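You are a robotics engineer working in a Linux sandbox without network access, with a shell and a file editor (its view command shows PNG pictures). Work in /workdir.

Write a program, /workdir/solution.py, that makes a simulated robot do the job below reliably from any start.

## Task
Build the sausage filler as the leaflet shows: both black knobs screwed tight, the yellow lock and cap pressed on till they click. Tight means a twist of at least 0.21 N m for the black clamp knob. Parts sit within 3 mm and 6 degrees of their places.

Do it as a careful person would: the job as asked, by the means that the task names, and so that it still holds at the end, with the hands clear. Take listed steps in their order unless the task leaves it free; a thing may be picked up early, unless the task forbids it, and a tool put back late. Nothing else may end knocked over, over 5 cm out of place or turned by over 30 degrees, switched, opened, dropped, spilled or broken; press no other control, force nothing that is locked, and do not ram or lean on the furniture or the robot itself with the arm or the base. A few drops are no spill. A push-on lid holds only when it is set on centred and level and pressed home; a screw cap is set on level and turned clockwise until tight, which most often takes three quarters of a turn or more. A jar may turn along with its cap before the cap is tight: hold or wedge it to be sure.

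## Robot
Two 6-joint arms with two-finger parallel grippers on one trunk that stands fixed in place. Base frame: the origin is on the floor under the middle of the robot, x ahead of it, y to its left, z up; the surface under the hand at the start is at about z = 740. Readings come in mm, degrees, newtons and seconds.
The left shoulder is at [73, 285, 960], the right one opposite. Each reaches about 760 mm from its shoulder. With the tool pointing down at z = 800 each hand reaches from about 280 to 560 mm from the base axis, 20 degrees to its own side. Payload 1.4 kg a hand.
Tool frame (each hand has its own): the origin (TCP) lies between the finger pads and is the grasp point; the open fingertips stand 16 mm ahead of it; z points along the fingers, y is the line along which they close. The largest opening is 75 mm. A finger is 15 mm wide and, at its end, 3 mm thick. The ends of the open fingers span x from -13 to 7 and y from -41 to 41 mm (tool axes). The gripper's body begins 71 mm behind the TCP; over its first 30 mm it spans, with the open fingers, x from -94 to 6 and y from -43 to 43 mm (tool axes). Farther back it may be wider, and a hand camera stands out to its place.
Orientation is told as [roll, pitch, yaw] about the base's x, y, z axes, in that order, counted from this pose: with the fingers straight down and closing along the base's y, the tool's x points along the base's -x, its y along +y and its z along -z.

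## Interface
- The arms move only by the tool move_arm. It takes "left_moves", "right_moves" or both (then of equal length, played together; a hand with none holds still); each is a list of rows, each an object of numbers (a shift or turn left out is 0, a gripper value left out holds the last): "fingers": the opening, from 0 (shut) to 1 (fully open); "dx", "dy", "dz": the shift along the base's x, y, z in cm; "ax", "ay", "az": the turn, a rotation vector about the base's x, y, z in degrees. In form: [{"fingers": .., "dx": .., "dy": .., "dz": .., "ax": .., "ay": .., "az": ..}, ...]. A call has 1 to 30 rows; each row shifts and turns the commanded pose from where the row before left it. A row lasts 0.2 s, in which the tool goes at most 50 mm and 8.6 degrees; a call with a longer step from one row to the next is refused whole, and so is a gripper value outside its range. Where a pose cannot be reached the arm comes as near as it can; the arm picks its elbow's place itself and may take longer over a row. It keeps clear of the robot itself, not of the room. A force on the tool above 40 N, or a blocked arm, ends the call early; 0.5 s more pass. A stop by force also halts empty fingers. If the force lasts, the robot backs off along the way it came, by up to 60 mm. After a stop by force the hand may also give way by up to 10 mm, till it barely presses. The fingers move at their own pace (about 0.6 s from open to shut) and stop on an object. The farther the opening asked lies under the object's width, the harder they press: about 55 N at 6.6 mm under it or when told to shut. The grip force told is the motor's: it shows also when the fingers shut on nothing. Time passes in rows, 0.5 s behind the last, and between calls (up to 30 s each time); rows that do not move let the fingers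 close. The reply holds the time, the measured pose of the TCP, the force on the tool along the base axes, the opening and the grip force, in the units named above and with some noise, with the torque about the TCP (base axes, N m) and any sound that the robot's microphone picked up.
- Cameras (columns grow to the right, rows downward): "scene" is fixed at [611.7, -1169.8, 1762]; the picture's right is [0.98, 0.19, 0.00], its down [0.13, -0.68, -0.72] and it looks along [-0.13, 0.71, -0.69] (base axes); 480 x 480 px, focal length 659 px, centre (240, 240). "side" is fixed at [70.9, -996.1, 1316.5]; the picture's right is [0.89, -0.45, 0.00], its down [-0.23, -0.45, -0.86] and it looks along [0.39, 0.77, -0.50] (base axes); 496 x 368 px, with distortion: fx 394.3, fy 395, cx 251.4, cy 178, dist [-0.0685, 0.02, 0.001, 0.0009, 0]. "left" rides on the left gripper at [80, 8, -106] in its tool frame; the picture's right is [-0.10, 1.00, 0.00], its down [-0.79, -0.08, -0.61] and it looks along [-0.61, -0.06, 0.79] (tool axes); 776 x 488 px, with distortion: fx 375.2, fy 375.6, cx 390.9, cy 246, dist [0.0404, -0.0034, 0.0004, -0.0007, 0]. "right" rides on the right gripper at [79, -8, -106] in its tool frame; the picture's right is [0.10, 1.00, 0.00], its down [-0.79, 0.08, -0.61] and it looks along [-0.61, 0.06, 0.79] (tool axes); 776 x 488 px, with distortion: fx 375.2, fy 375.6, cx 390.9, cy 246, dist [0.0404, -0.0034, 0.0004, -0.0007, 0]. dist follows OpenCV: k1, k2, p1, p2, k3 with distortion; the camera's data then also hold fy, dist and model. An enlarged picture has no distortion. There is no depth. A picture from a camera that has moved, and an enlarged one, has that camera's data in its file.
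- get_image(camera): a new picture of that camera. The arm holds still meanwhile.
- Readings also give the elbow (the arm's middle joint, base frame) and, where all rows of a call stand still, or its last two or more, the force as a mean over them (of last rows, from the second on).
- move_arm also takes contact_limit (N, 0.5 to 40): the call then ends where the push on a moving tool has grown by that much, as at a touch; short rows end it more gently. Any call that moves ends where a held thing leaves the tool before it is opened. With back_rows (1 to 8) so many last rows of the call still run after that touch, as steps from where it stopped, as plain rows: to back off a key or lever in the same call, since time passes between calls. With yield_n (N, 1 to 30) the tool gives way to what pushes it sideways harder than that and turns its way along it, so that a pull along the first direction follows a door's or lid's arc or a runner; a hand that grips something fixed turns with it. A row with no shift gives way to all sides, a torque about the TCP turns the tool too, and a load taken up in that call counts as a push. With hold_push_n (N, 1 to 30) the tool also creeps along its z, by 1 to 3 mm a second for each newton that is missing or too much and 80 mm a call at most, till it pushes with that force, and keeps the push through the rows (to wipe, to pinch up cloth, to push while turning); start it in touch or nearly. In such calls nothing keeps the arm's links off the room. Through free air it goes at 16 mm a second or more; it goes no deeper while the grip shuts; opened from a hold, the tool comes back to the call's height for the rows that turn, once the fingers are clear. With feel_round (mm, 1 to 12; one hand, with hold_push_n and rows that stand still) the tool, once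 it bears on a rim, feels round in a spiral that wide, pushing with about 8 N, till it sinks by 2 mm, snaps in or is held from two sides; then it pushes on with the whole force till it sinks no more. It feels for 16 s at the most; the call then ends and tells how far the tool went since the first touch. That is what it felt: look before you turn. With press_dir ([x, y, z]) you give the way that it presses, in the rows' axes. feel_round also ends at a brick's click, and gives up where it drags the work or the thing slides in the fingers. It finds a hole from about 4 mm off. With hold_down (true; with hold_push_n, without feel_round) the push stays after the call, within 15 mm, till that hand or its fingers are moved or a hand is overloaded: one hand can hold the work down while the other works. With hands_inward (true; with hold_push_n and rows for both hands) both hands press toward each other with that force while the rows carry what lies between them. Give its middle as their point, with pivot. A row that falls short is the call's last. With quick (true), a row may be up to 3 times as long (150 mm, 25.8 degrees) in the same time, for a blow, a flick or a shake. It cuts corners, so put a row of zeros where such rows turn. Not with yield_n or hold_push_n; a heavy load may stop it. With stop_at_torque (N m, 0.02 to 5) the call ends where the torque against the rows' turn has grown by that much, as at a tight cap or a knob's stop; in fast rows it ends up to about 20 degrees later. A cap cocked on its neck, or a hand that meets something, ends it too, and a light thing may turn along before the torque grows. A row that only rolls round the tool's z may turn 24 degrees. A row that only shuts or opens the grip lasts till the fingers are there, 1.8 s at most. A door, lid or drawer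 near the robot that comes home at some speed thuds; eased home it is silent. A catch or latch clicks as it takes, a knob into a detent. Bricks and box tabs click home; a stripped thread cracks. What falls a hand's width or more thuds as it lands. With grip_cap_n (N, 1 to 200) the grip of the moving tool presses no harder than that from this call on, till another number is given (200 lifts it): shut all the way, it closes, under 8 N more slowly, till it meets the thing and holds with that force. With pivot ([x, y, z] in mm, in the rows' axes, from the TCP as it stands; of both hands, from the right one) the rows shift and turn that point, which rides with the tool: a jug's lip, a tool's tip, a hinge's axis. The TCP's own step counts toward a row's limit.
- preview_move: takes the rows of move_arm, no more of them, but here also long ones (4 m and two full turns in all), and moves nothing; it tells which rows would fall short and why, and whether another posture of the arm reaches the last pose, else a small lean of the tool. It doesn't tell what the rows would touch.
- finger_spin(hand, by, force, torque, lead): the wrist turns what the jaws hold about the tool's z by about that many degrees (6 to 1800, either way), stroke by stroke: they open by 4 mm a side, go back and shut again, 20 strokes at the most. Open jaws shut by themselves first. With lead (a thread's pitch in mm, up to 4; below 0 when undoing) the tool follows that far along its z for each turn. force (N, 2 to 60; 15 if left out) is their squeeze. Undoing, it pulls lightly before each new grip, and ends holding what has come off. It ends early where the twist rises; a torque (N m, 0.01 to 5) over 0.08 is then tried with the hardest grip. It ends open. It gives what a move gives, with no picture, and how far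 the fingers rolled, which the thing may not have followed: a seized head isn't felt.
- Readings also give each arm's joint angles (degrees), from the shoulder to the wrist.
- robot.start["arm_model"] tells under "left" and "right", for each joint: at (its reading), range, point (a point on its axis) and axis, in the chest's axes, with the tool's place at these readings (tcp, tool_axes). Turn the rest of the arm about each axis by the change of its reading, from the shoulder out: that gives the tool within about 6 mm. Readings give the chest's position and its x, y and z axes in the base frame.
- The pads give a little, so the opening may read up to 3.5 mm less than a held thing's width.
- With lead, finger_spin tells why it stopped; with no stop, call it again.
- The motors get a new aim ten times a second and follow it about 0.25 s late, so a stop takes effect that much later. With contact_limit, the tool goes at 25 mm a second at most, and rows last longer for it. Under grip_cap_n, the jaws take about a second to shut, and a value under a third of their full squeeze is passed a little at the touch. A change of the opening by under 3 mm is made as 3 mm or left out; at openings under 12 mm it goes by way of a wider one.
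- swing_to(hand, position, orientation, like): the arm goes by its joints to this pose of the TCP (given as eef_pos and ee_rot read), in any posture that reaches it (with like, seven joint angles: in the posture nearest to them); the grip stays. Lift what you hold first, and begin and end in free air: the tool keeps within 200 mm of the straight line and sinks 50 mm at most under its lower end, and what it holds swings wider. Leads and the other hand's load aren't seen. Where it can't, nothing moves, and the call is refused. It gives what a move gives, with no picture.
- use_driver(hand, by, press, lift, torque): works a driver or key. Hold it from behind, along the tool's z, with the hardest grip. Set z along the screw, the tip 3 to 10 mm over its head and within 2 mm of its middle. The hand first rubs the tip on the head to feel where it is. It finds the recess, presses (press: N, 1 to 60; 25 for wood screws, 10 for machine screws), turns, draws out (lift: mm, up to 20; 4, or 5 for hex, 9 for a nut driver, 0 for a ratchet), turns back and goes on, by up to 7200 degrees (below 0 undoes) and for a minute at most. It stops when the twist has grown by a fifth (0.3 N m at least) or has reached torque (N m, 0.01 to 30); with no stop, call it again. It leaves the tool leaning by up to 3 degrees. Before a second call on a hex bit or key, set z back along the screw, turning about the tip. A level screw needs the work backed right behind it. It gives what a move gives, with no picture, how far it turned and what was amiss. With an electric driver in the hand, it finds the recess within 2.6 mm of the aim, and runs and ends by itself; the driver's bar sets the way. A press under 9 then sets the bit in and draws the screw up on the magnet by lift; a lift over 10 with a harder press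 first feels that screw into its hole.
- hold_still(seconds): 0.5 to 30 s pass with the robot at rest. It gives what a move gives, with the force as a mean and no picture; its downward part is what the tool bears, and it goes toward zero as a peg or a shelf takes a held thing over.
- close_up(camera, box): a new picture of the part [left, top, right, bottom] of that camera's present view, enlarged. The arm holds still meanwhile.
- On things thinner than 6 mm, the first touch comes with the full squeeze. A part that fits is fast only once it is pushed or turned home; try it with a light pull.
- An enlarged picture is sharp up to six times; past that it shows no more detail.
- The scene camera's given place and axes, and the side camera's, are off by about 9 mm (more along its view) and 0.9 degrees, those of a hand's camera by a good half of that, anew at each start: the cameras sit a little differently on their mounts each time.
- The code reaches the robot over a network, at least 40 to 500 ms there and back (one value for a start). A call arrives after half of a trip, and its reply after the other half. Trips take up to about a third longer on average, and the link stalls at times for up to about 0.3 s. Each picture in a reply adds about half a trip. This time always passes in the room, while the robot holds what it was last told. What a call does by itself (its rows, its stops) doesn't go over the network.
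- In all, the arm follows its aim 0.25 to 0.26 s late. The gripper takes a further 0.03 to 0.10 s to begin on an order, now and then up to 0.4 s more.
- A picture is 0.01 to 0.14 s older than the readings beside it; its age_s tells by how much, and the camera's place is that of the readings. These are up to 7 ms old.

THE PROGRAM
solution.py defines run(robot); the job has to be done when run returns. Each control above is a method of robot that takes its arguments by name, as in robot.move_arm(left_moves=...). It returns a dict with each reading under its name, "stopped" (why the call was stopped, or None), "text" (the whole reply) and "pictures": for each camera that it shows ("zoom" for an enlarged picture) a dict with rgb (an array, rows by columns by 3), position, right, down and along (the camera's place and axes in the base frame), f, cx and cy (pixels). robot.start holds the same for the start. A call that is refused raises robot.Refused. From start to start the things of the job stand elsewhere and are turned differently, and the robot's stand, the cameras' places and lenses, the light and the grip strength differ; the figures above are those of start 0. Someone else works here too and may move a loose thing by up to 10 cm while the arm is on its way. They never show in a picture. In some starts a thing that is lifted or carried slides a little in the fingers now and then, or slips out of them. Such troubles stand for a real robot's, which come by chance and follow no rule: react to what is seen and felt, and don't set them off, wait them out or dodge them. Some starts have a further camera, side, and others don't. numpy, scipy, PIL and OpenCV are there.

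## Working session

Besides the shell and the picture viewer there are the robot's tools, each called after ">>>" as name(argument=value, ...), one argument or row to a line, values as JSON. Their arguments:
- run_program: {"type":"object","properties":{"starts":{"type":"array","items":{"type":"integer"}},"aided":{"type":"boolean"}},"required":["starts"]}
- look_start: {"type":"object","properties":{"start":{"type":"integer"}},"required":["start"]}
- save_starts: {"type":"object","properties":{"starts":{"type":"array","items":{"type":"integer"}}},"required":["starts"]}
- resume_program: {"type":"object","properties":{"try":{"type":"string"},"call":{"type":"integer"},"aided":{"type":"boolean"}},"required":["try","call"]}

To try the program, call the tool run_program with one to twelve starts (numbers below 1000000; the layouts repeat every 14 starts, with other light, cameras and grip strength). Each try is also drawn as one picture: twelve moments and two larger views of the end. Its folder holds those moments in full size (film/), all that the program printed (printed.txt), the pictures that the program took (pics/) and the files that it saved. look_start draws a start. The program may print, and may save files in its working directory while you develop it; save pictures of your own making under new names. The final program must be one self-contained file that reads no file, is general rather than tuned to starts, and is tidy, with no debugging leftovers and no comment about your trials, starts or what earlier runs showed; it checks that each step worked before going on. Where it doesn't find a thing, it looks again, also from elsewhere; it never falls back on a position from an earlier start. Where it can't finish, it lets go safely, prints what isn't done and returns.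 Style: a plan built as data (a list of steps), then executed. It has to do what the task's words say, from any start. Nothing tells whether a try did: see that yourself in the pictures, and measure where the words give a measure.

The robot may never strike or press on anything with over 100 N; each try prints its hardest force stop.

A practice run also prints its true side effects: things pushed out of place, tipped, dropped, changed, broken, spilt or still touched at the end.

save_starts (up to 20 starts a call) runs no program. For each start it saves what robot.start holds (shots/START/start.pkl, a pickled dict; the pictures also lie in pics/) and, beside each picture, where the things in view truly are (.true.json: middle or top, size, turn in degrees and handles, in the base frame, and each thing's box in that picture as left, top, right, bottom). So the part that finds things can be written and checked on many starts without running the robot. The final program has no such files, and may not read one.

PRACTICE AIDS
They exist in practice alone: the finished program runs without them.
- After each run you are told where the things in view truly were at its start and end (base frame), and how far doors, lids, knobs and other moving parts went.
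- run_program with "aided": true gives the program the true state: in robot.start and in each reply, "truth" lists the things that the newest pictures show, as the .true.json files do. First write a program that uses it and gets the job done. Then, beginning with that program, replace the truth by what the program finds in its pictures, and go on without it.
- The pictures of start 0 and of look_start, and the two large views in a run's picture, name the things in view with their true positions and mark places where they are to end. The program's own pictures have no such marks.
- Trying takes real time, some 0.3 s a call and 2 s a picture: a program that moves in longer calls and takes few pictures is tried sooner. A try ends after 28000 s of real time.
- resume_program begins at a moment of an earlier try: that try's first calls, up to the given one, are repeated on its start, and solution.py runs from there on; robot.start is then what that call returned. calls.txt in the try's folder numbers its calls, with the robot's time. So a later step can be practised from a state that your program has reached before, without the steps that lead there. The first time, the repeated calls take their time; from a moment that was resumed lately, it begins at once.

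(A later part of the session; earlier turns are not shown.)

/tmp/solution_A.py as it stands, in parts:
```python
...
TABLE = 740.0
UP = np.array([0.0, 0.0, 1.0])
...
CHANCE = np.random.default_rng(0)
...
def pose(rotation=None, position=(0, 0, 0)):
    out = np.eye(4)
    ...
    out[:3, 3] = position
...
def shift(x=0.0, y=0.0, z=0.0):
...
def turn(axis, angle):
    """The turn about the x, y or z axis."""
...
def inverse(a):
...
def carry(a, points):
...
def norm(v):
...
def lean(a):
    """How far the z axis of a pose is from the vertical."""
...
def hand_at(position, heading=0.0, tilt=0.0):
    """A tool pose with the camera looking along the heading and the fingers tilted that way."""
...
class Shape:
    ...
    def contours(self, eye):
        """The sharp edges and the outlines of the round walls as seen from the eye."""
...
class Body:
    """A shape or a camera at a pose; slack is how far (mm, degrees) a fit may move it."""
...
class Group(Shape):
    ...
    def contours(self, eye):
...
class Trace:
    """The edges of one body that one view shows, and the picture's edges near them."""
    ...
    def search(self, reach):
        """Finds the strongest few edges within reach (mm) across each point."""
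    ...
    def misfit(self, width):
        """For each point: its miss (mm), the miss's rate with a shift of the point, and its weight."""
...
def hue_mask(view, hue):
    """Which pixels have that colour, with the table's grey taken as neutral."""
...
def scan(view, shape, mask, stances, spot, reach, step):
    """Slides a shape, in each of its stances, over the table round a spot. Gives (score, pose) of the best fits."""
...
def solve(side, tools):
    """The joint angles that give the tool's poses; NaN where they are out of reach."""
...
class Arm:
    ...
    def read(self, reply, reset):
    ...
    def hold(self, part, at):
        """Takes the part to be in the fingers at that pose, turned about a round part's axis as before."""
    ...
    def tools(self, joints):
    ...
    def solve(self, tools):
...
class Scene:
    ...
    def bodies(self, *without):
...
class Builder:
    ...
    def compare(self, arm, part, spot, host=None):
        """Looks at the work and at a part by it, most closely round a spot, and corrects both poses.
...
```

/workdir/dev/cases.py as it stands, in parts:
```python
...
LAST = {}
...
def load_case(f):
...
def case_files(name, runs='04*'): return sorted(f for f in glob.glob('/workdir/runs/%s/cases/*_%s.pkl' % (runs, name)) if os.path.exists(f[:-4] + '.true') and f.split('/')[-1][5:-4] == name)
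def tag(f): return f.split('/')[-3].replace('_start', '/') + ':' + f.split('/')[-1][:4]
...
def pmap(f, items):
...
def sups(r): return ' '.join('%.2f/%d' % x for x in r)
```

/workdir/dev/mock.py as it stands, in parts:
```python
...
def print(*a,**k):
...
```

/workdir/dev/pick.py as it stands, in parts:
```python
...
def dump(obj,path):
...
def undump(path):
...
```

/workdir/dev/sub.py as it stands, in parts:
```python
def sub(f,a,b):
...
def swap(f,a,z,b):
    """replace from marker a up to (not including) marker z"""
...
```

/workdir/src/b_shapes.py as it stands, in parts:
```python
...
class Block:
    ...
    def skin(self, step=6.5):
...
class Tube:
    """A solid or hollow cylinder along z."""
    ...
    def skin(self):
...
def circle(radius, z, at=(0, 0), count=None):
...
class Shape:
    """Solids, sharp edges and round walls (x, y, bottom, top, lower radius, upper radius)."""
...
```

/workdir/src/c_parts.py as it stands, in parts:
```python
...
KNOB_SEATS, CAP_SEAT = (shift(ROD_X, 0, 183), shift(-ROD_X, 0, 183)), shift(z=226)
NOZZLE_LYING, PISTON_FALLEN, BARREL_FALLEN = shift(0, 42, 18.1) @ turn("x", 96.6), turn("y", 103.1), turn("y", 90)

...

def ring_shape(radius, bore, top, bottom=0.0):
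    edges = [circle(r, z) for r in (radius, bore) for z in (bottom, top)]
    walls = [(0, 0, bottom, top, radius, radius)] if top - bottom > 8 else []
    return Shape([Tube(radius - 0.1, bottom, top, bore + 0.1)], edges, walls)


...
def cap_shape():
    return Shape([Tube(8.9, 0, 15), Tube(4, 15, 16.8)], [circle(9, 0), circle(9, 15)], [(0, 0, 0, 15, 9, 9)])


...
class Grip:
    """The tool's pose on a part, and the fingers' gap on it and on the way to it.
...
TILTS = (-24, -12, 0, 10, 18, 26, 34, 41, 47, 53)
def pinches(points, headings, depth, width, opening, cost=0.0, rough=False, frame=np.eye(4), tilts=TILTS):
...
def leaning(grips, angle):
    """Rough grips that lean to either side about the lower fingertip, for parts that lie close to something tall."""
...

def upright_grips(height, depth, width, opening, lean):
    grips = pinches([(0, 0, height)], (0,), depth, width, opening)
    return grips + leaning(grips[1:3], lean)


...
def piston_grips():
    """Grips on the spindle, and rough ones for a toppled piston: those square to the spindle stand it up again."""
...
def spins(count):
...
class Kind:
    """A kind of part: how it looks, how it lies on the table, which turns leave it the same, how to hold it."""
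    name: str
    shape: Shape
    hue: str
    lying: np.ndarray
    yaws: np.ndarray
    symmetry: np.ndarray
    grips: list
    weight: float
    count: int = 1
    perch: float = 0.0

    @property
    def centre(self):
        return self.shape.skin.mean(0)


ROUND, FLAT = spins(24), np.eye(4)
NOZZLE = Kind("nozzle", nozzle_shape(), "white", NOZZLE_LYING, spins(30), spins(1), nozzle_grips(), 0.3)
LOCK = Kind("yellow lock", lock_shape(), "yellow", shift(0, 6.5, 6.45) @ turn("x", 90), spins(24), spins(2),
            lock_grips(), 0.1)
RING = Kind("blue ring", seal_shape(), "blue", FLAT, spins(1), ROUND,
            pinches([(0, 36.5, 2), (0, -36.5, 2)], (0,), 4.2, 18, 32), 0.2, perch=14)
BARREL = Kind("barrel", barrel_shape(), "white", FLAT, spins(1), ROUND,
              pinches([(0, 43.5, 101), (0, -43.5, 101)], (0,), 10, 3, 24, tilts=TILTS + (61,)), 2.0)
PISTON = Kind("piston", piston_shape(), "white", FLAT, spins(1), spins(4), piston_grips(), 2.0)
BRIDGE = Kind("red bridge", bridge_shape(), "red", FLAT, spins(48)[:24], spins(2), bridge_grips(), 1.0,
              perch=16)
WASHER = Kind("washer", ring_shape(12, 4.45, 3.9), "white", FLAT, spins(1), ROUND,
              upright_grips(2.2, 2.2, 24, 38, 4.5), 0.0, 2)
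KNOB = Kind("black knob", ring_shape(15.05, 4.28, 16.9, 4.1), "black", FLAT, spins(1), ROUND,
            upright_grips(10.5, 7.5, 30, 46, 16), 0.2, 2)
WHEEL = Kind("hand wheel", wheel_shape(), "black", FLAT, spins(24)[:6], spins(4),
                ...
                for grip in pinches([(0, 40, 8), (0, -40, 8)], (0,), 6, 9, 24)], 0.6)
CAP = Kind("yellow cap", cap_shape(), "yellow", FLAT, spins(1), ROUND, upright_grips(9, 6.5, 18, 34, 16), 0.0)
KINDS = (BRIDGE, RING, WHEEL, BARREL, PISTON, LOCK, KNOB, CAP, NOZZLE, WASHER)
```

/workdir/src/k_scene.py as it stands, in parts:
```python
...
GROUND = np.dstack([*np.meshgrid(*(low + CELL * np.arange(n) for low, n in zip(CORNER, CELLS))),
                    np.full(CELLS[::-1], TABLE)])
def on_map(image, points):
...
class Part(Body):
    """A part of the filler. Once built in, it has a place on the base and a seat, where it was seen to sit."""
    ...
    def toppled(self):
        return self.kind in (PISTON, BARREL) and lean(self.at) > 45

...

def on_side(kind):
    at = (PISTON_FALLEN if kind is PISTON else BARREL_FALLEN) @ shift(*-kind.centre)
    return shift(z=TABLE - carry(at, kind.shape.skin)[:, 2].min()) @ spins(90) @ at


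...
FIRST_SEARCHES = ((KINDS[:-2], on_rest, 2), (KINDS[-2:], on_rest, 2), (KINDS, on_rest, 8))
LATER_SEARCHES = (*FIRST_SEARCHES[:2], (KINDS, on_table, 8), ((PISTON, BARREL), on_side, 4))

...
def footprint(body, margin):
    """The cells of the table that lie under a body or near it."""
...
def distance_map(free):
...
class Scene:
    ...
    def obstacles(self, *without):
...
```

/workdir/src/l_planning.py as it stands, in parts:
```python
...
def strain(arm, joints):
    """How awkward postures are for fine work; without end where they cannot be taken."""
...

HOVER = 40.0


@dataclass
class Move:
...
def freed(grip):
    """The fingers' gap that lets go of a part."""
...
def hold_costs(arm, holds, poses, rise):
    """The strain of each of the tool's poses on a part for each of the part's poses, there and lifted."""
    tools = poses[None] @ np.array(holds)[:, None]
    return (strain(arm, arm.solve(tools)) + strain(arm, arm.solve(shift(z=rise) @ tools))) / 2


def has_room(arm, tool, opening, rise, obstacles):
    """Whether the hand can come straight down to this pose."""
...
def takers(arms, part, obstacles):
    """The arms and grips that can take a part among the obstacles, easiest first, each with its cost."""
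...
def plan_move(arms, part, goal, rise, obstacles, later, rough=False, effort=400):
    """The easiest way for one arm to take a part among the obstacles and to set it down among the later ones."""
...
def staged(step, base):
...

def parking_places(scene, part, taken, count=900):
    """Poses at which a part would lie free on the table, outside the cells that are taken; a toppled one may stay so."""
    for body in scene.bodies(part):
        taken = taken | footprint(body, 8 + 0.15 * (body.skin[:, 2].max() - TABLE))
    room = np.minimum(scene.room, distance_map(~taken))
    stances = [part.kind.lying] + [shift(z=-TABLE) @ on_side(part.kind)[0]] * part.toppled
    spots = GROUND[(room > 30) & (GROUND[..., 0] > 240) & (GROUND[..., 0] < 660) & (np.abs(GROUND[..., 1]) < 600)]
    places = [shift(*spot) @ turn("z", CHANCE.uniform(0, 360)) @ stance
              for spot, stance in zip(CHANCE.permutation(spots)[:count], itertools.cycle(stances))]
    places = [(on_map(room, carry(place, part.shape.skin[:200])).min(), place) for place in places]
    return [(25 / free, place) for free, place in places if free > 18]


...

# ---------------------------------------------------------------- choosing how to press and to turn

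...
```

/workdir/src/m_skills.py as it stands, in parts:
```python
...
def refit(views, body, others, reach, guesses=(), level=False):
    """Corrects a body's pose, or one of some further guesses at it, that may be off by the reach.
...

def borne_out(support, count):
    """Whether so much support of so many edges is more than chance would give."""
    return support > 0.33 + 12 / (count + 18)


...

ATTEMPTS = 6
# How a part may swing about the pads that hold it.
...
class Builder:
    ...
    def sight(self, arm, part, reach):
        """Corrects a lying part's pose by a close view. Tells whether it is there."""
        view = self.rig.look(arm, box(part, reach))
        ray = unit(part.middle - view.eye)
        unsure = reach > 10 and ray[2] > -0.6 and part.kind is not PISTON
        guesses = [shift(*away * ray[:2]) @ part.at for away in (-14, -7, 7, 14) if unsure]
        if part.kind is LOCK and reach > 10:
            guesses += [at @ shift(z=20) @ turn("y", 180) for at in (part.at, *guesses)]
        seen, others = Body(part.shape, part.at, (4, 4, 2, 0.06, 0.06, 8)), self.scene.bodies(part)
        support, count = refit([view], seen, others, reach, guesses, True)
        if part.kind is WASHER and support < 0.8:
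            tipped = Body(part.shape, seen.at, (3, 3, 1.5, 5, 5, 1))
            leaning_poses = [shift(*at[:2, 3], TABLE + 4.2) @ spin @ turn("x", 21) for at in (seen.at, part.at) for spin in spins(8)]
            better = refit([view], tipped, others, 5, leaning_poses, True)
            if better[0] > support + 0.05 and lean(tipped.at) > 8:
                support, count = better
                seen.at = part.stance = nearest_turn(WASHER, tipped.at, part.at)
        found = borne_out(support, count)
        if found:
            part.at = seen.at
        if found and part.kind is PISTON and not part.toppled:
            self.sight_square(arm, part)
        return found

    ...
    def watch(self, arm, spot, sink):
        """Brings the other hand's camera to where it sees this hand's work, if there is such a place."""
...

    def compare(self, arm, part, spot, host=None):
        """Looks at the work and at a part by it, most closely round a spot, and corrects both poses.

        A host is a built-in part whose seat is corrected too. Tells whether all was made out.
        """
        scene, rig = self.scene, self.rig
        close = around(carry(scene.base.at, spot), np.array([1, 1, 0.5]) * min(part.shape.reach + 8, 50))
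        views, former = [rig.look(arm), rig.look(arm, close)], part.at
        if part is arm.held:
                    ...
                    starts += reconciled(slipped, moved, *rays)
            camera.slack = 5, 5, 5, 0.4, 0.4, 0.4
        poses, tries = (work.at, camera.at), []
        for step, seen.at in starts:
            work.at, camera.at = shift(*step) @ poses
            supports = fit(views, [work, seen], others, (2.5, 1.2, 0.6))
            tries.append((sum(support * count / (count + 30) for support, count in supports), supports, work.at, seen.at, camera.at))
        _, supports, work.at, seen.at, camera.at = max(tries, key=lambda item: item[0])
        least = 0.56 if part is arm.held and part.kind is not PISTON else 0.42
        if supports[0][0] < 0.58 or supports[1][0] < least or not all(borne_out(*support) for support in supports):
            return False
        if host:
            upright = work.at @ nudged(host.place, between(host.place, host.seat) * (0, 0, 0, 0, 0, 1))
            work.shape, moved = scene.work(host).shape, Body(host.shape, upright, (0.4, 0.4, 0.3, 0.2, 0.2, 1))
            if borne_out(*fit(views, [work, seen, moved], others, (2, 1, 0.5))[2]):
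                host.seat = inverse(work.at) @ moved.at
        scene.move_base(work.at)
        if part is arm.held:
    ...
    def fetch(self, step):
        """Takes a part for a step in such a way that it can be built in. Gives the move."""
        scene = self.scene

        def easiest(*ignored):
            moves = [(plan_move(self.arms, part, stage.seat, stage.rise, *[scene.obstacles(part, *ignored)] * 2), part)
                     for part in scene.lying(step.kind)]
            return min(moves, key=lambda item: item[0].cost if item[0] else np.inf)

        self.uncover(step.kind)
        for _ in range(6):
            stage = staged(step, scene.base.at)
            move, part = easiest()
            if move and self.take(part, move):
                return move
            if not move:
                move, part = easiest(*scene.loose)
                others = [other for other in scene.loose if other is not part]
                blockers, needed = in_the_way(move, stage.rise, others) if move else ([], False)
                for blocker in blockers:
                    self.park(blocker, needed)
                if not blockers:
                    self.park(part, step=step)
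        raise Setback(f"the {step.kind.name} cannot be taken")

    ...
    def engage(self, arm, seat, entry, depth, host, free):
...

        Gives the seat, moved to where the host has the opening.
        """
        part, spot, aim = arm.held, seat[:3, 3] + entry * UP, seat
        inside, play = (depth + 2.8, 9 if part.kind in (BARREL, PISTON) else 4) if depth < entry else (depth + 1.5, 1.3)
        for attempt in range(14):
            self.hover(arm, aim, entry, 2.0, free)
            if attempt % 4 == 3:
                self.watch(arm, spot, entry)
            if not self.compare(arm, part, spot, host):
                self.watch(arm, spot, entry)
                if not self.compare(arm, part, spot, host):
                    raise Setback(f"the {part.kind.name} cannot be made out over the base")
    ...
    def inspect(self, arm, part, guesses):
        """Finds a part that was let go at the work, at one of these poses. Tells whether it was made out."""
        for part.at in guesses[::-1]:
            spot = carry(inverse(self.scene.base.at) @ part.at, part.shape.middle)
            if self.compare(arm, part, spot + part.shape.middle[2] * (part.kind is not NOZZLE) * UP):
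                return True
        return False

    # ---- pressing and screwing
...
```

```bash
cd /workdir && export OMP_NUM_THREADS=1 OPENBLAS_NUM_THREADS=1 && cat > /tmp/p1.py <<'E'
exec(open('/workdir/dev/cases.py').read())
fs=case_files('compare','04[5-8]*')
print(len(fs))
def kindof(f):
    arms,S,w,args=undump(f); return args[1].kind.name, args[1] is args[0].held
K=dict(zip(fs,pmap(kindof,fs))); pickle.dump(K,open('/tmp/K.pkl','wb'))
P=[f for f in fs if K[f]==('piston',False)]
def one(f):
    b,args,T=load_case(f); ok=b.compare(*args); views,bodies,others,r=LAST['fit']; part=Body(args[1].shape,args[1].at if ok else bodies[1].at); work=bodies[0]
    out=[]
    G={'disc':(-1,16),'hub':(24,26),'wall':(26.5,151),'sq':(153,168.95),'pin':(168.96,181)}
    res={g:[] for g in G}
    for v in views:
        t=Trace(v,part,(work,part,*others))
        if len(t.contours)<4: continue
        t.search(0.6); w=t.misfit(0.3)[3]; z=t.contours[:,2]
        for g,(a,c) in G.items(): res[g]+=list(w[(z>a)&(z<c)])
    return tag(f),ok,sups(r),' '.join('%s %.2f/%d'%(g,np.mean(x) if x else 0,len(x)) for g,x in res.items())
for r in pmap(one,P): print(*r)
E
time python3 /tmp/p1.py
```

```text
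1117
046/42:0360 True 0.84/985 0.67/320 disc 0.00/0 hub 0.00/0 wall 0.61/102 sq 0.75/168 pin 0.80/46
046/43:0480 True 0.78/1055 0.56/395 disc 0.00/0 hub 0.00/0 wall 0.66/127 sq 0.42/186 pin 0.85/80
046/44:0317 True 0.76/1021 0.73/292 disc 0.00/0 hub 0.00/0 wall 0.53/84 sq 0.87/166 pin 0.59/42
046/45:0367 True 0.74/931 0.59/367 disc 0.00/0 hub 0.00/0 wall 0.53/101 sq 0.60/192 pin 0.81/80
046/46:0442 True 0.65/911 0.52/335 disc 0.00/0 hub 0.00/0 wall 0.70/59 sq 0.64/196 pin 0.50/80
046/48:0404 True 0.54/1111 0.46/201 disc 0.00/0 hub 0.00/0 wall 0.62/108 sq 0.60/100 pin 0.32/40
046/50:0495 True 0.60/1200 0.45/393 disc 0.00/0 hub 0.00/0 wall 0.78/83 sq 0.64/192 pin 0.34/80
046/51:0500 True 0.82/1296 0.48/406 disc 0.00/0 hub 0.00/0 wall 0.64/96 sq 0.72/202 pin 0.82/68
046/51:0520 True 0.75/1186 0.47/402 disc 0.63/52 hub 0.00/0 wall 0.56/80 sq 0.59/194 pin 0.48/80
046/52:0425 False 0.58/790 0.25/385 disc 0.44/47 hub 0.00/0 wall 0.07/146 sq 0.36/190 pin 0.27/40
046/52:0429 False 0.58/812 0.23/436 disc 0.66/18 hub 0.00/0 wall 0.07/152 sq 0.21/174 pin 0.06/40
046/52:0579 False 0.78/948 0.16/453 disc 0.34/63 hub 0.42/13 wall 0.10/162 sq 0.17/172 pin 0.01/45
046/52:0583 False 0.79/903 0.17/488 disc 0.25/86 hub 0.40/3 wall 0.08/146 sq 0.23/176 pin 0.08/23
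046/53:0402 True 0.81/1072 0.67/410 disc 0.47/10 hub 0.88/2 wall 0.62/127 sq 0.76/188 pin 0.64/80
046/54:0480 True 0.78/977 0.45/357 disc 0.00/0 hub 0.00/0 wall 0.55/96 sq 0.82/190 pin 0.53/50
046/55:0517 False 0.55/1063 0.62/359 disc 0.00/0 hub 0.00/0 wall 0.72/91 sq 0.56/196 pin 0.59/60
046/55:0521 False 0.56/1072 0.53/363 disc 0.00/0 hub 0.00/0 wall 0.64/86 sq 0.56/196 pin 0.33/80
046/55:0542 True 0.59/995 0.47/349 disc 0.00/0 hub 0.00/0 wall 0.62/70 sq 0.51/210 pin 0.36/80
048/57:0451 True 0.80/963 0.58/327 disc 0.00/0 hub 0.00/0 wall 0.56/93 sq 0.72/178 pin 0.90/46
048/58:0340 True 0.66/798 0.45/351 disc 0.00/0 hub 0.00/0 wall 0.57/82 sq 0.45/192 pin 0.61/54
048/59:0396 True 0.83/1004 0.73/362 disc 0.20/14 hub 0.00/0 wall 0.68/100 sq 0.81/192 pin 0.66/56
048/60:0509 True 0.73/1000 0.58/336 disc 0.00/0 hub 0.00/0 wall 0.55/76 sq 0.62/188 pin 0.53/70
048/61:0480 True 0.81/1054 0.67/435 disc 0.52/38 hub 0.00/0 wall 0.52/129 sq 0.76/196 pin 0.74/72
048/62:0468 True 0.76/954 0.70/302 disc 0.00/0 hub 0.00/0 wall 0.57/84 sq 0.77/176 pin 0.66/44
048/63:0442 True 0.79/885 0.51/389 disc 0.06/13 hub 0.00/0 wall 0.61/90 sq 0.81/188 pin 0.70/80
048/65:0486 True 0.81/946 0.54/372 disc 0.23/13 hub 0.00/0 wall 0.53/86 sq 0.78/214 pin 0.65/48
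048/66:0444 True 0.69/946 0.74/300 disc 0.00/0 hub 0.00/0 wall 0.66/66 sq 0.75/190 pin 0.77/40
048/67:0348 True 0.75/970 0.61/359 disc 0.69/20 hub 0.00/0 wall 0.60/125 sq 0.59/166 pin 0.72/48
048/68:0455 True 0.80/820 0.74/334 disc 0.00/0 hub 0.00/0 wall 0.61/80 sq 0.86/188 pin 0.57/66
048/69:0406 True 0.76/1082 0.64/342 disc 0.24/14 hub 0.00/0 wall 0.53/91 sq 0.70/186 pin 0.83/46
real	0m48.605s
user	1m30.444s
sys	0m1.526s
```

```bash
cd /workdir && for d in runs/0[2-4]*; do [ -f $d/log.txt ] && grep -q "has slipped" $d/log.txt && { echo "== $d"; grep -n "has slipped" $d/log.txt | while IFS=: read n rest; do g=$(head -$n $d/log.txt | grep -n " grasp \|sight_held" | tail -2 | cut -c1-60 | tr '\n' '|'); echo "   $(echo $rest | cut -c1-150)"; echo "        $g"; done; }; done 2>/dev/null | cut -c1-200 | tail -60
```

```text
== runs/043_start35
   384 797.3 !!!! Setback: the red bridge has slipped from the fingers. call < <genexpr> < send < follow < follow < drive < travel < bring < fit_part < d
        350: 376  782.7      grasp right red bridge . 40.00|354: 383  793.6       sight_held right 6 -> True sup 0.89/12|
== runs/043_start39
   324 694.2 !!!! Setback: the piston has slipped from the fingers. call < <genexpr> < send < follow < follow < rise < grasp < fit_part < do
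        290: 320  680.5   grasp right piston . 124.00|295: 324  694.2  !!!! Setback: the piston has slipped from t|
   398 862.5 !!!! Setback: the red bridge has slipped from the fingers. call < <genexpr> < send < follow < follow < rise < grasp < take < park < uncover 
        323: 394  853.7        grasp right red bridge . 40.00|328: 398  862.5  !!!! Setback: the red bridge has slipped fr|
== runs/046_start52
   390 765.0 !!!! Setback: the piston has slipped from the fingers. call < <genexpr> < send < follow < follow < drive < travel < bring < fit_part < do
        366: 382  749.7      grasp left piston . 40.00|370: 389  762.0       sight_held left 6 -> True sup 0.70/30 |
== runs/048_start60
   308 637.0 !!!! Setback: the blue ring has slipped from the fingers. call < <genexpr> < send < follow < follow < rise < grasp < take < fetch < bring < 
        291: 305  630.9      grasp left blue ring . 40.00|296: 308  637.0  !!!! Setback: the blue ring has slipped fro|
== runs/048_start65
   1059 2370.7 !!!! Setback: the hand wheel has slipped from the fingers. call < <genexpr> < send < follow < follow < drive < travel < bring < fit_part <
        855:1054 2359.1      grasp right hand wheel . 40.00|859:1058 2366.3       sight_held right 6 -> True sup 0.91/22|
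== runs/048_start66
   463 1028.1 !!!! Setback: the red bridge has slipped from the fingers. call < <genexpr> < send < follow < follow < drive < travel < bring < fit_part < 
        437: 457 1015.6      grasp right red bridge . 40.00|441: 462 1024.7       sight_held right 6 -> True sup 0.86/14|
== runs/048_start68
   478 1081.8 !!!! Setback: the red bridge has slipped from the fingers. call < <genexpr> < send < follow < follow < rise < grasp < take < fetch < bring 
        445: 470 1065.4      grasp right red bridge . 40.00|450: 478 1081.8  !!!! Setback: the red bridge has slipped fr|
```

```bash
cd /workdir && cp -r src /tmp/src_bak11 && cat src/a_geometry.py | sed -n 1,102p && sed -n 1,95p src/b_shapes.py && cat dev/mock.py 2>/dev/null | head -150; cat dev/mk.sh
```

```text
"""Builds the sausage filler of the leaflet with two arms, guided by the hand cameras.

Lengths are in mm and angles in degrees. A pose is a 4 x 4 matrix.
"""
import contextlib
import copy
import functools
import heapq
import itertools
import re
from dataclasses import dataclass, replace

import cv2
import numpy as np
from scipy.optimize import least_squares
from scipy.sparse.csgraph import dijkstra
from scipy.spatial.transform import Rotation

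cv2.setNumThreads(1)

TABLE = 740.0
UP = np.array([0.0, 0.0, 1.0])
FINGERS_DOWN = np.diag([-1.0, 1.0, -1.0, 1.0])
CHANCE = np.random.default_rng(0)


class Setback(Exception):
    """Something did not go as meant; the step may be tried again."""


class Stuck(Setback):
    """No way was found to move a part; the hands are empty."""


# ---------------------------------------------------------------- poses

def pose(rotation=None, position=(0, 0, 0)):
    out = np.eye(4)
    if rotation is not None:
        out[:3, :3] = rotation
    out[:3, 3] = position
    return out


def shift(x=0.0, y=0.0, z=0.0):
    return pose(None, (x, y, z))


def turn(axis, angle):
    """The turn about the x, y or z axis."""
    i, j = {"x": (1, 2), "y": (2, 0), "z": (0, 1)}[axis]
    out = np.eye(4)
    out[i, i] = out[j, j] = np.cos(np.radians(angle))
    out[j, i] = np.sin(np.radians(angle))
    out[i, j] = -out[j, i]
    return out


def inverse(a):
    return pose(a[:3, :3].T, -a[:3, :3].T @ a[:3, 3])


def carry(a, points):
    return np.asarray(points, float) @ a[:3, :3].T + a[:3, 3]


def nudged(a, step):
    """Pose a after a shift and a turn about its own origin, both in the outer axes."""
    spin = cv2.Rodrigues(np.radians(np.asarray(step[3:], float)))[0]
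    return pose(spin @ a[:3, :3], a[:3, 3] + step[:3])


def between(a, b):
    """The step that takes pose a to pose b."""
    spin = Rotation.from_matrix(b[:3, :3] @ a[:3, :3].T).as_rotvec(degrees=True)
    return np.r_[b[:3, 3] - a[:3, 3], spin]


def norm(v):
    return float(np.linalg.norm(v))


def unit(v):
    return v / norm(v)


def wrap(angle, period=360.0):
    return (angle + period / 2) % period - period / 2


def bearing(v):
    return float(np.degrees(np.arctan2(v[1], v[0])))


def lean(a):
    """How far the z axis of a pose is from the vertical."""
    return float(np.degrees(np.arccos(np.clip(a[2, 2], -1, 1))))


def hand_at(position, heading=0.0, tilt=0.0):
    """A tool pose with the camera looking along the heading and the fingers tilted that way."""
    return shift(*position) @ turn("z", heading) @ turn("y", -tilt) @ FINGERS_DOWN
# ---------------------------------------------------------------- solids

def spaced(low, high, step=6.5):
    return np.linspace(low, high, int(np.ceil((high - low) / step)) + 1)


class Block:
    """A convex solid: a box, with corners cut off by further planes (normal, offset)."""

    def __init__(self, low, high, cuts=()):
        self.low, self.high = np.array(low, float), np.array(high, float)
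        planes = [(*n, d) for n, d in zip(np.eye(3), self.high)]
        planes += [(*-n, -d) for n, d in zip(np.eye(3), self.low)]
        planes += [np.array(cut) / norm(cut[:3]) for cut in cuts]
        planes = np.array(planes, float)
        self.normals, self.offsets = planes[:, :3], planes[:, 3]

    def distance(self, points):
        return (points @ self.normals.T - self.offsets).max(-1)

    def skin(self, step=6.5):
        grid = np.stack(np.meshgrid(*map(spaced, self.low, self.high, [step] * 3)), -1).reshape(-1, 3)
        beyond = grid @ self.normals.T - self.offsets
        grid -= np.maximum(beyond.max(1), 0)[:, None] * self.normals[beyond.argmax(1)]
        return grid[np.abs(self.distance(grid)) < 1e-6]

    def hides(self, eye, points):
        rate = (points - eye) @ self.normals.T
        rate[np.abs(rate) < 1e-9] = 1e-9
        t = (self.offsets - self.normals @ eye) / rate
        enter = np.where(rate < 0, t, 0).max(1)
        leave = np.where(rate > 0, t, 1).min(1)
        return (leave - enter) * np.linalg.norm(points - eye, axis=1) > 0.6


class Tube:
    """A solid or hollow cylinder along z."""

    def __init__(self, radius, bottom, top, bore=0.0, at=(0, 0)):
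        self.radius, self.bore, self.at = radius, bore, np.array(at, float)
        self.low = np.r_[self.at - radius, bottom]
        self.high = np.r_[self.at + radius, top]

    def distance(self, points):
        r = np.hypot(points[..., 0] - self.at[0], points[..., 1] - self.at[1])
        side = np.maximum(r - self.radius, self.bore - r) if self.bore else r - self.radius
        return np.maximum(side, np.maximum(self.low[2] - points[..., 2], points[..., 2] - self.high[2]))

    def skin(self):
        hoops = [(r, z) for r in spaced(self.bore, self.radius) for z in spaced(self.low[2], self.high[2])
                 if r in (self.radius, self.bore or None) or z in (self.low[2], self.high[2])]
        return np.vstack([circle(r, z, self.at, int(r) + 3)[:, :3] for r, z in hoops])

    def hides(self, eye, points):
        ray, start = points - eye, eye[:2] - self.at
        a, b = (ray[:, :2] ** 2).sum(1) + 1e-9, ray[:, :2] @ start
        rise = np.where(np.abs(ray[:, 2]) < 1e-9, 1e-9, ray[:, 2])
        ends = np.sort([(self.low[2] - eye[2]) / rise, (self.high[2] - eye[2]) / rise], 0).clip(0, 1)

        def inside(radius):
            half = np.sqrt(np.maximum(b * b - a * (start @ start - radius ** 2), 0))
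            return np.maximum(np.minimum((half - b) / a, ends[1]) - np.maximum((-half - b) / a, ends[0]), 0)

        return (inside(self.radius - 0.1) - inside(self.bore + 0.1)) * np.linalg.norm(ray, axis=1) > 0.6


def line(a, b, count=None, facing=(0, 0, 0)):
    """Points on a straight edge, each with the edge's direction and the side it shows to."""
    a, b = np.array(a, float), np.array(b, float)
    count = count or int(np.clip(norm(b - a) / 3, 4, 24))
    t = np.linspace(0.1, 0.9, count)[:, None]
    return np.c_[a + t * (b - a), np.tile(np.r_[(b - a) / norm(b - a), facing], (count, 1))]


def circle(radius, z, at=(0, 0), count=None):
    a = np.linspace(0, 2 * np.pi, count or int(np.clip(radius * 4, 24, 72)), endpoint=False)
    c, s = np.cos(a), np.sin(a)
    return np.c_[at[0] + radius * c, at[1] + radius * s, z + 0 * a, -s, c, np.zeros((len(a), 4))]


def outline(corners):
    return np.vstack([line(a, b) for a, b in zip(corners, corners[1:] + corners[:1])])


def rectangle(x, y, z):
    return outline([(x, y, z), (-x, y, z), (-x, -y, z), (x, -y, z)])


def uprights(x, y, bottom, top, count=None):
    return np.vstack([line((a, b, bottom), (a, b, top), count) for a in (x, -x) for b in (y, -y)])


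def slab(x, y, bottom, top):
    return Block((-x, -y, bottom), (x, y, top))

# kinematic mock: python3 dev/mock.py [-v] layout[:seed] ...   (seed>0 scatters some parts)
exec(open('dev/off.py').read()); exec(open('dev/pick.py').read()); exec(open('dev/top.py').read())
import traceback
ATTEMPTS=2; V='-v' in sys.argv
class R: 
    class Refused(Exception): pass
class MockRig(Rig):
    def __init__(s,arms): s.arms,s.robot,s.clicked,s.rows,s.width=arms,R,False,0,0
    def put(s,arm,q):
        arm.sensed=arm.reading=q-arm.offsets; arm.aim=arm.sensed.copy(); arm.force=np.zeros(3); arm.torque=np.array([0,0,.5])
        if arm.held: arm.held.at=arm.tool@arm.grip
    def follow(s,paths,pace=35.,rest=3,free=True,force=(0,0,0),**o):
        for arm,p in paths.items():
            assert np.isfinite(p).all(),'nan path'
            s.rows+=len(paced([arm.side],[p],pace)[0])+rest+3; s.put(arm,p[-1])
        if norm(force)>14: s.clicked=True
        if 'stop_at_torque' in o: s.strokes=getattr(s,'strokes',0)+1; return s.strokes%3>0
        return True
    def regain(s,arm): arm.astray=False
    def send(s,aims,rest=0,**o): return True
    def fingers(s,arm,gap,**o):
        s.rows+=6; arm.opening=gap if s.width is None else s.width; s.width=None; return True
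    def look(s,*a): return None
class Mock(Builder):
    def __init__(s,arms,scene): s.rig=MockRig(arms); s.arms,s.scene,s.watcher,s.move,s.out=arms,scene,None,None,[]; s.rig.width=None; s.troubles=(Setback,)
    def survey(s,step): pass
    def look_round(s): pass
    def sight(s,*a): return True
    def sight_held(s,*a): return True
    def sight_square(s,*a): pass
    def sight_work(s,*a): return True
    def compare(s,*a,**k): return True
    def left_at_work(s,*a): return None
    def inspect(s,arm,part,guesses): part.at=guesses[-1]; return True
    def overlook(s,arm):
        s.scene.move_base(s.scene.base.at@nudged(np.eye(4),NOISE.normal(0,(5,5,0,0,0,4)))); s.note('@(%.0f,%.0f|%.0f)'%(*s.scene.base.at[:2,3],bearing(s.scene.base.at[:,0])))
        s.rig.put(arm,rest_posture(arm))
    def note(s,t):
        s.out.append(t)
        if V: print('   ',t,'cpu %.1f'%time.process_time(),flush=True)
    def take(s,part,move):
        f=s.rig.fingers; g=move.grip
        def fingers(arm,gap,**o):
            if gap==0 or (g.opening<g.width and gap==g.width+12): s.rig.width=g.width-1.5
            return f(arm,gap,**o)
        s.spread(move.arm,g.opening); s.rig.fingers=fingers
        try: return Builder.take(s,part,move)
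        finally: del s.rig.fingers
    def lay_down(s,move,hold): s.note('park %s(%s %.1f)'%(move.arm.held.kind.name.split()[-1],move.arm.name[0],move.cost)); Builder.lay_down(s,move,hold)
    def insert(s,arm,step,seat):
        m=s.move; s.note('%s %s%.0f>%.0f c%.1f'%(step.kind.name.split()[-1],arm.name[0],180-lean(m.source@m.grip.tool),180-lean(m.goal@m.grip.tool),m.cost)); r=Builder.insert(s,arm,step,seat)
        if not s.watcher: s.note('NOWATCH')
        return r
    def pull(s,arm,tools,draw):
        s.note('pull %s %.0f'%(arm.name[0],norm((tools[-2]-tools[1])[:3,3]))); s.spread(arm,34); s.rig.width=7; Builder.pull(s,arm,tools,draw)
    def come_over(s,arm,*a):
        r=Builder.come_over(s,arm,*a); return r
    def tighten(s,step):
        f=s.rig.fingers; knob=s.scene.part_on(step.seat)
        arm,tools=plan_strokes(s.arms,s.scene.base.at@knob.place,s.scene.obstacles(knob)); s.note('turn %s%d'%(arm.name[0],5*len(tools))); s.spread(arm,46)
        for a in s.arms:
            if a is not arm: s.spread(a,0)
        def fingers(arm,gap,**o):
            if gap==0: s.rig.width=28.5
            return f(arm,gap,**o)
        s.rig.fingers=fingers
        try: Builder.tighten(s,step)
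        finally: del s.rig.fingers
_print=print
def print(*a,**k):
    if a and str(a[0]).startswith('Setback'):
        B.note('!!'+str(a[0])[8:].upper())
        if V: traceback.print_exc(limit=-3)
    else: _print(*a,**k)
def scatter_parts(S,rng):
    # a new layout in the same room: the base and the loose parts anywhere on the table within reach
    def fits(b,others,lim):
        r=min(norm(b.middle[:2]-(60,300*s)) for s in (1,-1))
        return r<lim and b.middle[0]>200 and on_map(S.room,b.skin).min()>12 and all(not (footprint(b,14)&footprint(o,0)).any() for o in others)
    done=[p for p in S.parts if p.kind.perch]
    for b in [S.base]+[p for p in S.parts if not p.kind.perch]:
        at=b.at.copy()
        for k in range(3000):
            d=shift(*(at[:2,3]+rng.normal(0,60+k/10,2)))@turn('z',rng.uniform(0,360)); b.at=d@shift(*-at[:2,3])@at
            if fits(b,done,640 if b is S.base else 690) and (b is not S.base or b.middle[0]>370): break
        done.append(b)
for arg in [a for a in sys.argv[1:] if a[0]!='-']:
    st,seed=map(int,(arg+':0').split(':')[:2]); CHANCE=np.random.default_rng(abs(seed)); NOISE=np.random.default_rng(abs(seed)+1)
    arms,S=undump(f'dev/scene{st}.pkl'); t0=time.process_time(); costs=[(g,g.cost) for k in KINDS for g in k.grips]
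    for p in S.parts:
        p.place=p.seat=None; p.stance=on_rest(p.kind)[0]; p.shape=p.kind.shape; p.lay(p.at)
    if st==5: S.lying(WASHER)[1].at[:2,3]=(640,-335)
    S.wood=S.boards.away<0 if st<14 else S.wood; S.map_boards(arms)
    if seed>0: scatter_parts(S,NOISE)
    S.planned=None
    B=Mock(arms,S); ims=[topview(S,scale=.5,title=arg)]
    for a in arms: a.held=None; a.astray=False; a.opening=0; a.lag=USUAL_LAG.copy(); B.rig.put(a,rest_posture(a))
    ok=True
    if os.environ.get('BASE'):
        x,y,w=eval(os.environ['BASE']); S.move_base(shift(x,y,TABLE)@turn('z',w)); B.place_base=lambda step: None
    for k,step in enumerate(PLAN):
        if not B.do(step): ok=False; break
        if step.action=='place_base': ims.append(topview(S,scale=.5))
    if not ok: dump((arms,S,k),f'/tmp/fail_{st}_{seed}.pkl')
    ims.append(topview(S,scale=.5)); sheet(ims,1,f'/tmp/mock_{st}_{seed}.png')
    out=[t for i,t in enumerate(B.out) if i==0 or t!=B.out[i-1]]
    if '-q' in sys.argv: out=[t for t in out if t.startswith(('!!','NOW','@'))]+['%d parks'%sum(t.startswith('park') for t in out)]
    print(arg,'OK' if ok else 'FAIL %s'%step,'cpu %.0f sim %.0f:'%(time.process_time()-t0,B.rig.rows*.2),', '.join(out),flush=True)
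    for g,c in costs: g.cost=c
#!/bin/bash
# mk.sh [-q] args...: mock on two cores
cd /workdir; export OMP_NUM_THREADS=1 OPENBLAS_NUM_THREADS=1; F=""; if [ "$1" = -q ]; then F=-q; shift; fi
printf '%s\n' "$@" | xargs -P 2 -I{} python3 dev/mock.py $F {} 2>&1 | sort -n -s
```

```bash
cd /workdir && cat dev/sub.py && python3 - <<'E'
exec(open('dev/sub.py').read())
sub('src/b_shapes.py','''def circle(radius, z, at=(0, 0), count=None):
    a = np.linspace(0, 2 * np.pi, count or int(np.clip(radius * 4, 24, 72)), endpoint=False)
    c, s = np.cos(a), np.sin(a)
    return np.c_[at[0] + radius * c, at[1] + radius * s, z + 0 * a, -s, c, np.zeros((len(a), 4))]
''','''def circle(radius, z, at=(0, 0), count=None, facing=(0, 0, 0)):
    a = np.linspace(0, 2 * np.pi, count or int(np.clip(radius * 4, 24, 72)), endpoint=False)
    c, s = np.cos(a), np.sin(a)
    return np.c_[at[0] + radius * c, at[1] + radius * s, z + 0 * a, -s, c, np.tile((0, *facing), (len(a), 1))]
''')
P='src/c_parts.py'
sub(P,'''NOZZLE_LYING, PISTON_FALLEN, BARREL_FALLEN = shift(0, 42, 18.1) @ turn("x", 96.6), turn("y", 103.1), turn("y", 90)''',
'''NOZZLE_LYING, PISTON_FALLEN = shift(0, 42, 18.1) @ turn("x", 96.6), turn("y", 103.1)''')
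sub(P,'''def ring_shape(radius, bore, top, bottom=0.0):
    edges = [circle(r, z) for r in (radius, bore) for z in (bottom, top)]
    walls = [(0, 0, bottom, top, radius, radius)] if top - bottom > 8 else []
    return Shape([Tube(radius - 0.1, bottom, top, bore + 0.1)], edges, walls)
''','''def washer_shape():
    return Shape([Tube(11.9, 0, 3.9, 4.55)], [circle(r, z) for r in (12, 4.45) for z in (0, 3.9)])


def knob_shape():
    edges = [circle(15.05, 4.1), circle(15.05, 16.9), circle(4.28, 16.9), *(circle(r, 0, facing=-UP) for r in (10, 4.28))]
    return Shape([Tube(14.95, 4.1, 16.9, 4.38), Tube(9.9, 0, 4.1, 4.38)], edges, [(0, 0, 4.1, 16.9, 15.05, 15.05)])
''')
sub(P,'''    return Shape([Tube(8.9, 0, 15), Tube(4, 15, 16.8)], [circle(9, 0), circle(9, 15)], [(0, 0, 0, 15, 9, 9)])''',
'''    edges = [circle(9, 0), circle(9, 15), circle(3.5, 0, facing=-UP)]
    return Shape([Tube(8.9, 0, 15), Tube(4, 15, 16.8)], edges, [(0, 0, 0, 15, 9, 9)])''')
sub(P,'''def upright_grips(height, depth, width, opening, lean):
    grips = pinches([(0, 0, height)], (0,), depth, width, opening)
    return grips + leaning(grips[1:3], lean)
''','''def disc_grips(height, depth, width, opening, lean):
    """Grips across a small round part, and rough ones from all other sides for turning it back after a fall."""
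    grips, middle = pinches([(0, 0, height)], (0,), depth, width, opening), (0, 0, min(height, 8.5))
    turning = [Grip(hand_at(middle, 0, tilt) @ shift(0.5, 0, -10.5), width, opening, 4, True) for tilt in range(60, 325, 8)]
    return grips + leaning(grips[1:3], lean) + turning
''')
sub(P,'''    """A kind of part: how it looks, how it lies on the table, which turns leave it the same, how to hold it."""''',
'''    """A kind of part: how it looks, how it lies on the table, which turns leave it the same, how to hold it.

    It may be perched on a rest at some height, or have fallen over by one of some angles.
    """''')
sub(P,'''    perch: float = 0.0

    @property
    def centre(self):
        return self.shape.skin.mean(0)
''','''    perch: float = 0.0
    falls: tuple = ()

    @property
    def centre(self):
        return self.shape.skin.mean(0)

    @property
    def small(self):
        return self.shape.reach < 30

    def tipped(self, angle):
        """Its pose on the floor when it is tipped by that angle."""
        at = turn("y", angle) @ shift(z=-self.centre[2])
        return shift(z=-carry(at, self.shape.skin)[:, 2].min()) @ at
''')
sub(P,'''tilts=TILTS + (61,)), 2.0)''','''tilts=TILTS + (61,)), 2.0, falls=(90,))''')
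sub(P,'''piston_grips(), 2.0)''','''piston_grips(), 2.0, falls=(lean(PISTON_FALLEN),))''')
sub(P,'''WASHER = Kind("washer", ring_shape(12, 4.45, 3.9), "white", FLAT, spins(1), ROUND,
              upright_grips(2.2, 2.2, 24, 38, 4.5), 0.0, 2)
KNOB = Kind("black knob", ring_shape(15.05, 4.28, 16.9, 4.1), "black", FLAT, spins(1), ROUND,
            upright_grips(10.5, 7.5, 30, 46, 16), 0.2, 2)''','''WASHER = Kind("washer", washer_shape(), "white", FLAT, spins(1), ROUND, disc_grips(2.2, 2.2, 24, 38, 4.5), 0.0, 2,
              falls=(90, 68, 45, 21))
KNOB = Kind("black knob", knob_shape(), "black", FLAT, spins(1), ROUND, disc_grips(10.5, 7.5, 30, 46, 16), 0.2, 2,
            falls=(90, 180))''')
sub(P,'''upright_grips(9, 6.5, 18, 34, 16), 0.0)''','''disc_grips(9, 6.5, 18, 34, 16), 0.0, falls=(90, 180))''')

K='src/k_scene.py'
sub(K,'''        return self.kind in (PISTON, BARREL) and lean(self.at) > 45''','''        return bool(self.kind.falls) and lean(self.at) > 37''')
sub(K,'''def on_side(kind):
    at = (PISTON_FALLEN if kind is PISTON else BARREL_FALLEN) @ shift(*-kind.centre)
    return shift(z=TABLE - carry(at, kind.shape.skin)[:, 2].min()) @ spins(90) @ at
''','''def on_side(kind, angle=None):
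    angle = kind.falls[0] if angle is None else angle
    return shift(z=TABLE) @ spins(int(kind.shape.reach) + 6 if angle % 180 else 1) @ kind.tipped(angle)
''')
sub(K,'''((PISTON, BARREL), on_side, 4))''','''([kind for kind in KINDS if kind.falls], on_side, 4))''')

L='src/l_planning.py'
sub(L,'''HOVER = 40.0
''','''HOVER = 40.0
HAND_CORNERS = np.array([(x, y, z, 1) for x, z, half in ((6, 16, 0), (-5, 16, 0), (-99, -66, 49), (83, -90, 22), (96, -107, 22))
                         for y in (-half, half)])
''')
sub(L,'''    tools = poses[None] @ np.array(holds)[:, None]
    return (strain(arm, arm.solve(tools)) + strain(arm, arm.solve(shift(z=rise) @ tools))) / 2
''','''    tools = poses[None] @ np.array(holds)[:, None]
    above, costs = (tools[..., 2, :] @ HAND_CORNERS.T).min(-1) > TABLE - 3, np.full(tools.shape[:2], np.inf)
    costs[above] = sum(strain(arm, arm.solve(shift(z=z) @ tools[above])) for z in (0, rise)) / 2
    return costs
''')
swap(L,'def parking_places(','# ---------------------------------------------------------------- choosing how to press','''def parking_places(scene, part, taken, stance, count=900):
    """Poses, with costs, at which a part in that stance would lie free on the table, outside the cells that are taken."""
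    for body in scene.bodies(part):
        taken = taken | footprint(body, 8 + 0.15 * (body.skin[:, 2].max() - TABLE))
    room = np.minimum(scene.room, distance_map(~taken))
    spots = GROUND[(room > 30) & (GROUND[..., 0] > 240) & (GROUND[..., 0] < 660) & (np.abs(GROUND[..., 1]) < 600)]
    places = [shift(*spot) @ turn("z", CHANCE.uniform(0, 360)) @ stance for spot in CHANCE.permutation(spots)[:count]]
    places = [(on_map(room, carry(place, part.shape.skin[:200])).min(), place) for place in places]
    return [((25 + 150 * part.toppled) / free, place) for free, place in places if free > 18][:250]


def some_turns(kind, at):
    return at @ kind.symmetry[::len(kind.symmetry) // 8 + 1]


def easiest_places(arms, part, obstacles, places, onward=None):
    """The part as it would lie at those of the places to which it is carried best.

    Where it is to go on from there, onward has for each arm the tool's poses on it, each with what it costs later.
    """
    def least(holds, place):
        return min(((hold_costs(arm, tools, some_turns(part.kind, place), HOVER).min(1) + costs).min()
                    for arm in arms if holds[arm] for tools, costs in [zip(*holds[arm])]), default=np.inf)

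    now = {arm: [] for arm in arms}
    for arm, grip, cost in itertools.islice(takers(arms, part, obstacles), 60 if part.toppled else 24):
        now[arm].append((grip.tool, cost))
    places = [(cost + least(now, place) + norm((place - part.at)[:3, 3]) / 400, place) for cost, place in places]
    places = [(cost + (least(onward, place) if onward else 0), place) for cost, place in places if np.isfinite(cost)]
    return [Part(part.kind, place) for cost, place in sorted(places, key=lambda item: item[0])[:12] if np.isfinite(cost)]


def seating_costs(arm, grips, seats, rise, obstacles):
    """How awkward it is to set a part on one of these seats with each grip, or after a change to the best one."""
    costs = [grip.cost + next((row[k] for k in np.argsort(row)[:4] if row[k] < 20
                               and has_room(arm, seats[k] @ grip.tool, freed(grip), rise, obstacles)), 20)
             for grip, row in zip(grips, hold_costs(arm, [grip.tool for grip in grips], seats, rise))]
    return np.minimum(costs, min(costs) + 8)


def plan_parking(arms, scene, part, taken, obstacles, stage):
    """A way to lay a part on a free spot from where it can be brought to its seat, or at least be taken again."""
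    if part.toppled:
        return plan_righting(arms, scene, part, taken, obstacles)
    kind, later = part.kind, scene.obstacles(part)
    then = [*scene.obstacles(part, scene.base, *scene.built), *stage.filler]
    fine = [grip for grip in kind.grips if not grip.rough and grip.skew is None]
    seating = {arm: seating_costs(arm, fine, stage.seat @ kind.symmetry, stage.rise, then) for arm in arms}
    onward = {arm: [(grip.tool, cost) for grip, cost in zip(fine, seating[arm])] for arm in arms}
    choices = easiest_places(arms, part, obstacles, parking_places(scene, part, taken, kind.lying), onward)
    tests = [lambda parked: plan_move(arms, parked, stage.seat, stage.rise, then, then, effort=120),
             lambda parked: any(takers([min(arms, key=lambda arm: seating[arm].min())], parked, then)),
             lambda parked: any(takers(arms, parked, then))]
    moves = (test(parked) and plan_move(arms, part, parked.at, HOVER, obstacles, later, True)
             for test in tests for parked in choices)
    return next(filter(None, moves), None)


def plan_righting(arms, scene, part, taken, obstacles):
    """A way to turn a fallen part towards its own stance, or else to lay it where that can be done.

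    A small part is let go as soon as it is sure to tip on by itself.
    """
    def moves(source, among, places, onward=None):
        return filter(None, (plan_move(arms, source, laid.at, HOVER, among, later, True)
                             for laid in easiest_places(arms, source, among, places, onward)))

    kind, later, holds = part.kind, scene.obstacles(part), [grip.tool for grip in part.kind.grips]
    angles = (180, 100) if lean(part.at) > 135 else (kind.falls[0], 30 * kind.small)
    same, turned = (parking_places(scene, part, taken, kind.tipped(angle)) for angle in angles)
    move = next(moves(part, obstacles, turned), None)
    if move or not turned:
        return move
    goals = np.vstack([some_turns(kind, place) for _, place in turned[:80]])
    onward = {arm: [hold for hold in zip(holds, hold_costs(arm, holds, goals, HOVER).min(1)) if hold[1] < 20] for arm in arms}
    options = list(itertools.islice(moves(part, obstacles, same, onward), 4))
    return next((move for move in options if any(moves(Part(kind, move.goal), later, turned))), options[0] if options else None)


''')

M='src/m_skills.py'
sub(M,'''def borne_out(support, count):''','''def other_stances(view, part, others, reach):
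    """Fits of a small part to a view as if it were tipped otherwise: the support of its edges, their number, its pose."""
    mask = hue_mask(view, part.kind.hue).astype(np.uint8)
    for angle in (0, *part.kind.falls):
        found = abs(angle - lean(part.at)) > 8 and scan(view, part.shape, mask, on_side(part.kind, angle), part.middle[:2], reach, 1)
        if found:
            body = Body(part.shape, found[0][1], (3, 3, 1.5, *[5 if angle % 90 else 0.06] * 2, 8))
            yield *refit([view], body, others, 3, [at for _, at in found[1:4]], True), body.at


def evidence(support, count, *_):
    return (support - 0.5) * count


def borne_out(support, count):''')
swap(M,'''        if part.kind is WASHER and support < 0.8:''','''        found = borne_out(support, count)
        if found:
            part.at = seen.at''','''        if part.kind.small and part.kind.falls and (reach > 10 or support < 0.6):
            other = max(other_stances(view, part, others, reach + 12), key=lambda fitted: evidence(*fitted), default=(0, 0))
            if other[0] > max(0.6, support - 0.1) and evidence(*other) > 1.15 * evidence(support, count) + 2:
                support, count, seen.at = other
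                part.stance = seen.at
''')
sub(M,'''    def compare(self, arm, part, spot, host=None):''','''    def compare(self, arm, part, spot, host=None, lenient=False):''')
sub(M,'''        least = 0.56 if part is arm.held and part.kind is not PISTON else 0.42
        if supports[0][0] < 0.58 or supports[1][0] < least or not all(borne_out(*support) for support in supports):''',
'''        least = 0.42 - 0.04 * lenient if part.kind is PISTON else 0.56 if part is arm.held else 0.42 + 0.08 * part.kind.small
        if supports[0][0] < 0.58 - 0.06 * lenient or supports[1][0] < least or not all(borne_out(*some) for some in supports):''')
sub(M,'''                self.watch(arm, spot, entry)
                if not self.compare(arm, part, spot, host):''','''                self.watch(arm, spot, entry)
                if not self.compare(arm, part, spot, host, True):''')
sub(M,'''        for part.at in guesses[::-1]:
            spot = carry(inverse(self.scene.base.at) @ part.at, part.shape.middle)
            if self.compare(arm, part, spot + part.shape.middle[2] * (part.kind is not NOZZLE) * UP):
                return True
        return False
''','''        for again, k in itertools.product((False, True), range(len(guesses))):
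            part.at = guesses[-1 - k]
            spot = carry(inverse(self.scene.base.at) @ part.at, part.shape.middle)
            if again and not k:
                self.watch(arm, spot, 0)
            if self.compare(arm, part, spot + part.shape.middle[2] * (part.kind is not NOZZLE) * UP, None, again):
                return True
        return False
''')
sub(M,'''        for _ in range(6):
            stage = staged(step, scene.base.at)''','''        for _ in range(10):
            stage = staged(step, scene.base.at)''')
sub(M,'ATTEMPTS = 6','ATTEMPTS = 8')
E
grep -n "def left_at_work" -A22 src/m_skills.py | head -5; grep -n "ring_shape\|upright_grips\|BARREL_FALLEN" src/*.py dev/*.py
```

```text
def sub(f,a,b):
    f='/workdir/'+f; s=open(f).read(); assert s.count(a)==1,(f,s.count(a),a); open(f,'w').write(s.replace(a,b))
def swap(f,a,z,b):
    """replace from marker a up to (not including) marker z"""
    f='/workdir/'+f; s=open(f).read(); assert s.count(a)==1,(f,s.count(a),a); i=s.index(a); j=len(s) if z is None else s.index(z,i+1); open(f,'w').write(s[:i]+b+s[j:])
662:    def left_at_work(self, step):
663-        """Looks whether a part that is missed, or was last seen there, lies at the step's seat. Gives it and a move for it."""
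664-        scene, stage = self.scene, staged(step, self.scene.base.at)
665-        near = [part for part in scene.lying(step.kind) if part.middle[2] > TABLE + 25 and scene.base.gaps(part.skin).min() < 60]
666-        if not self.troubled or not near and not scene.lacks(step.kind):
```

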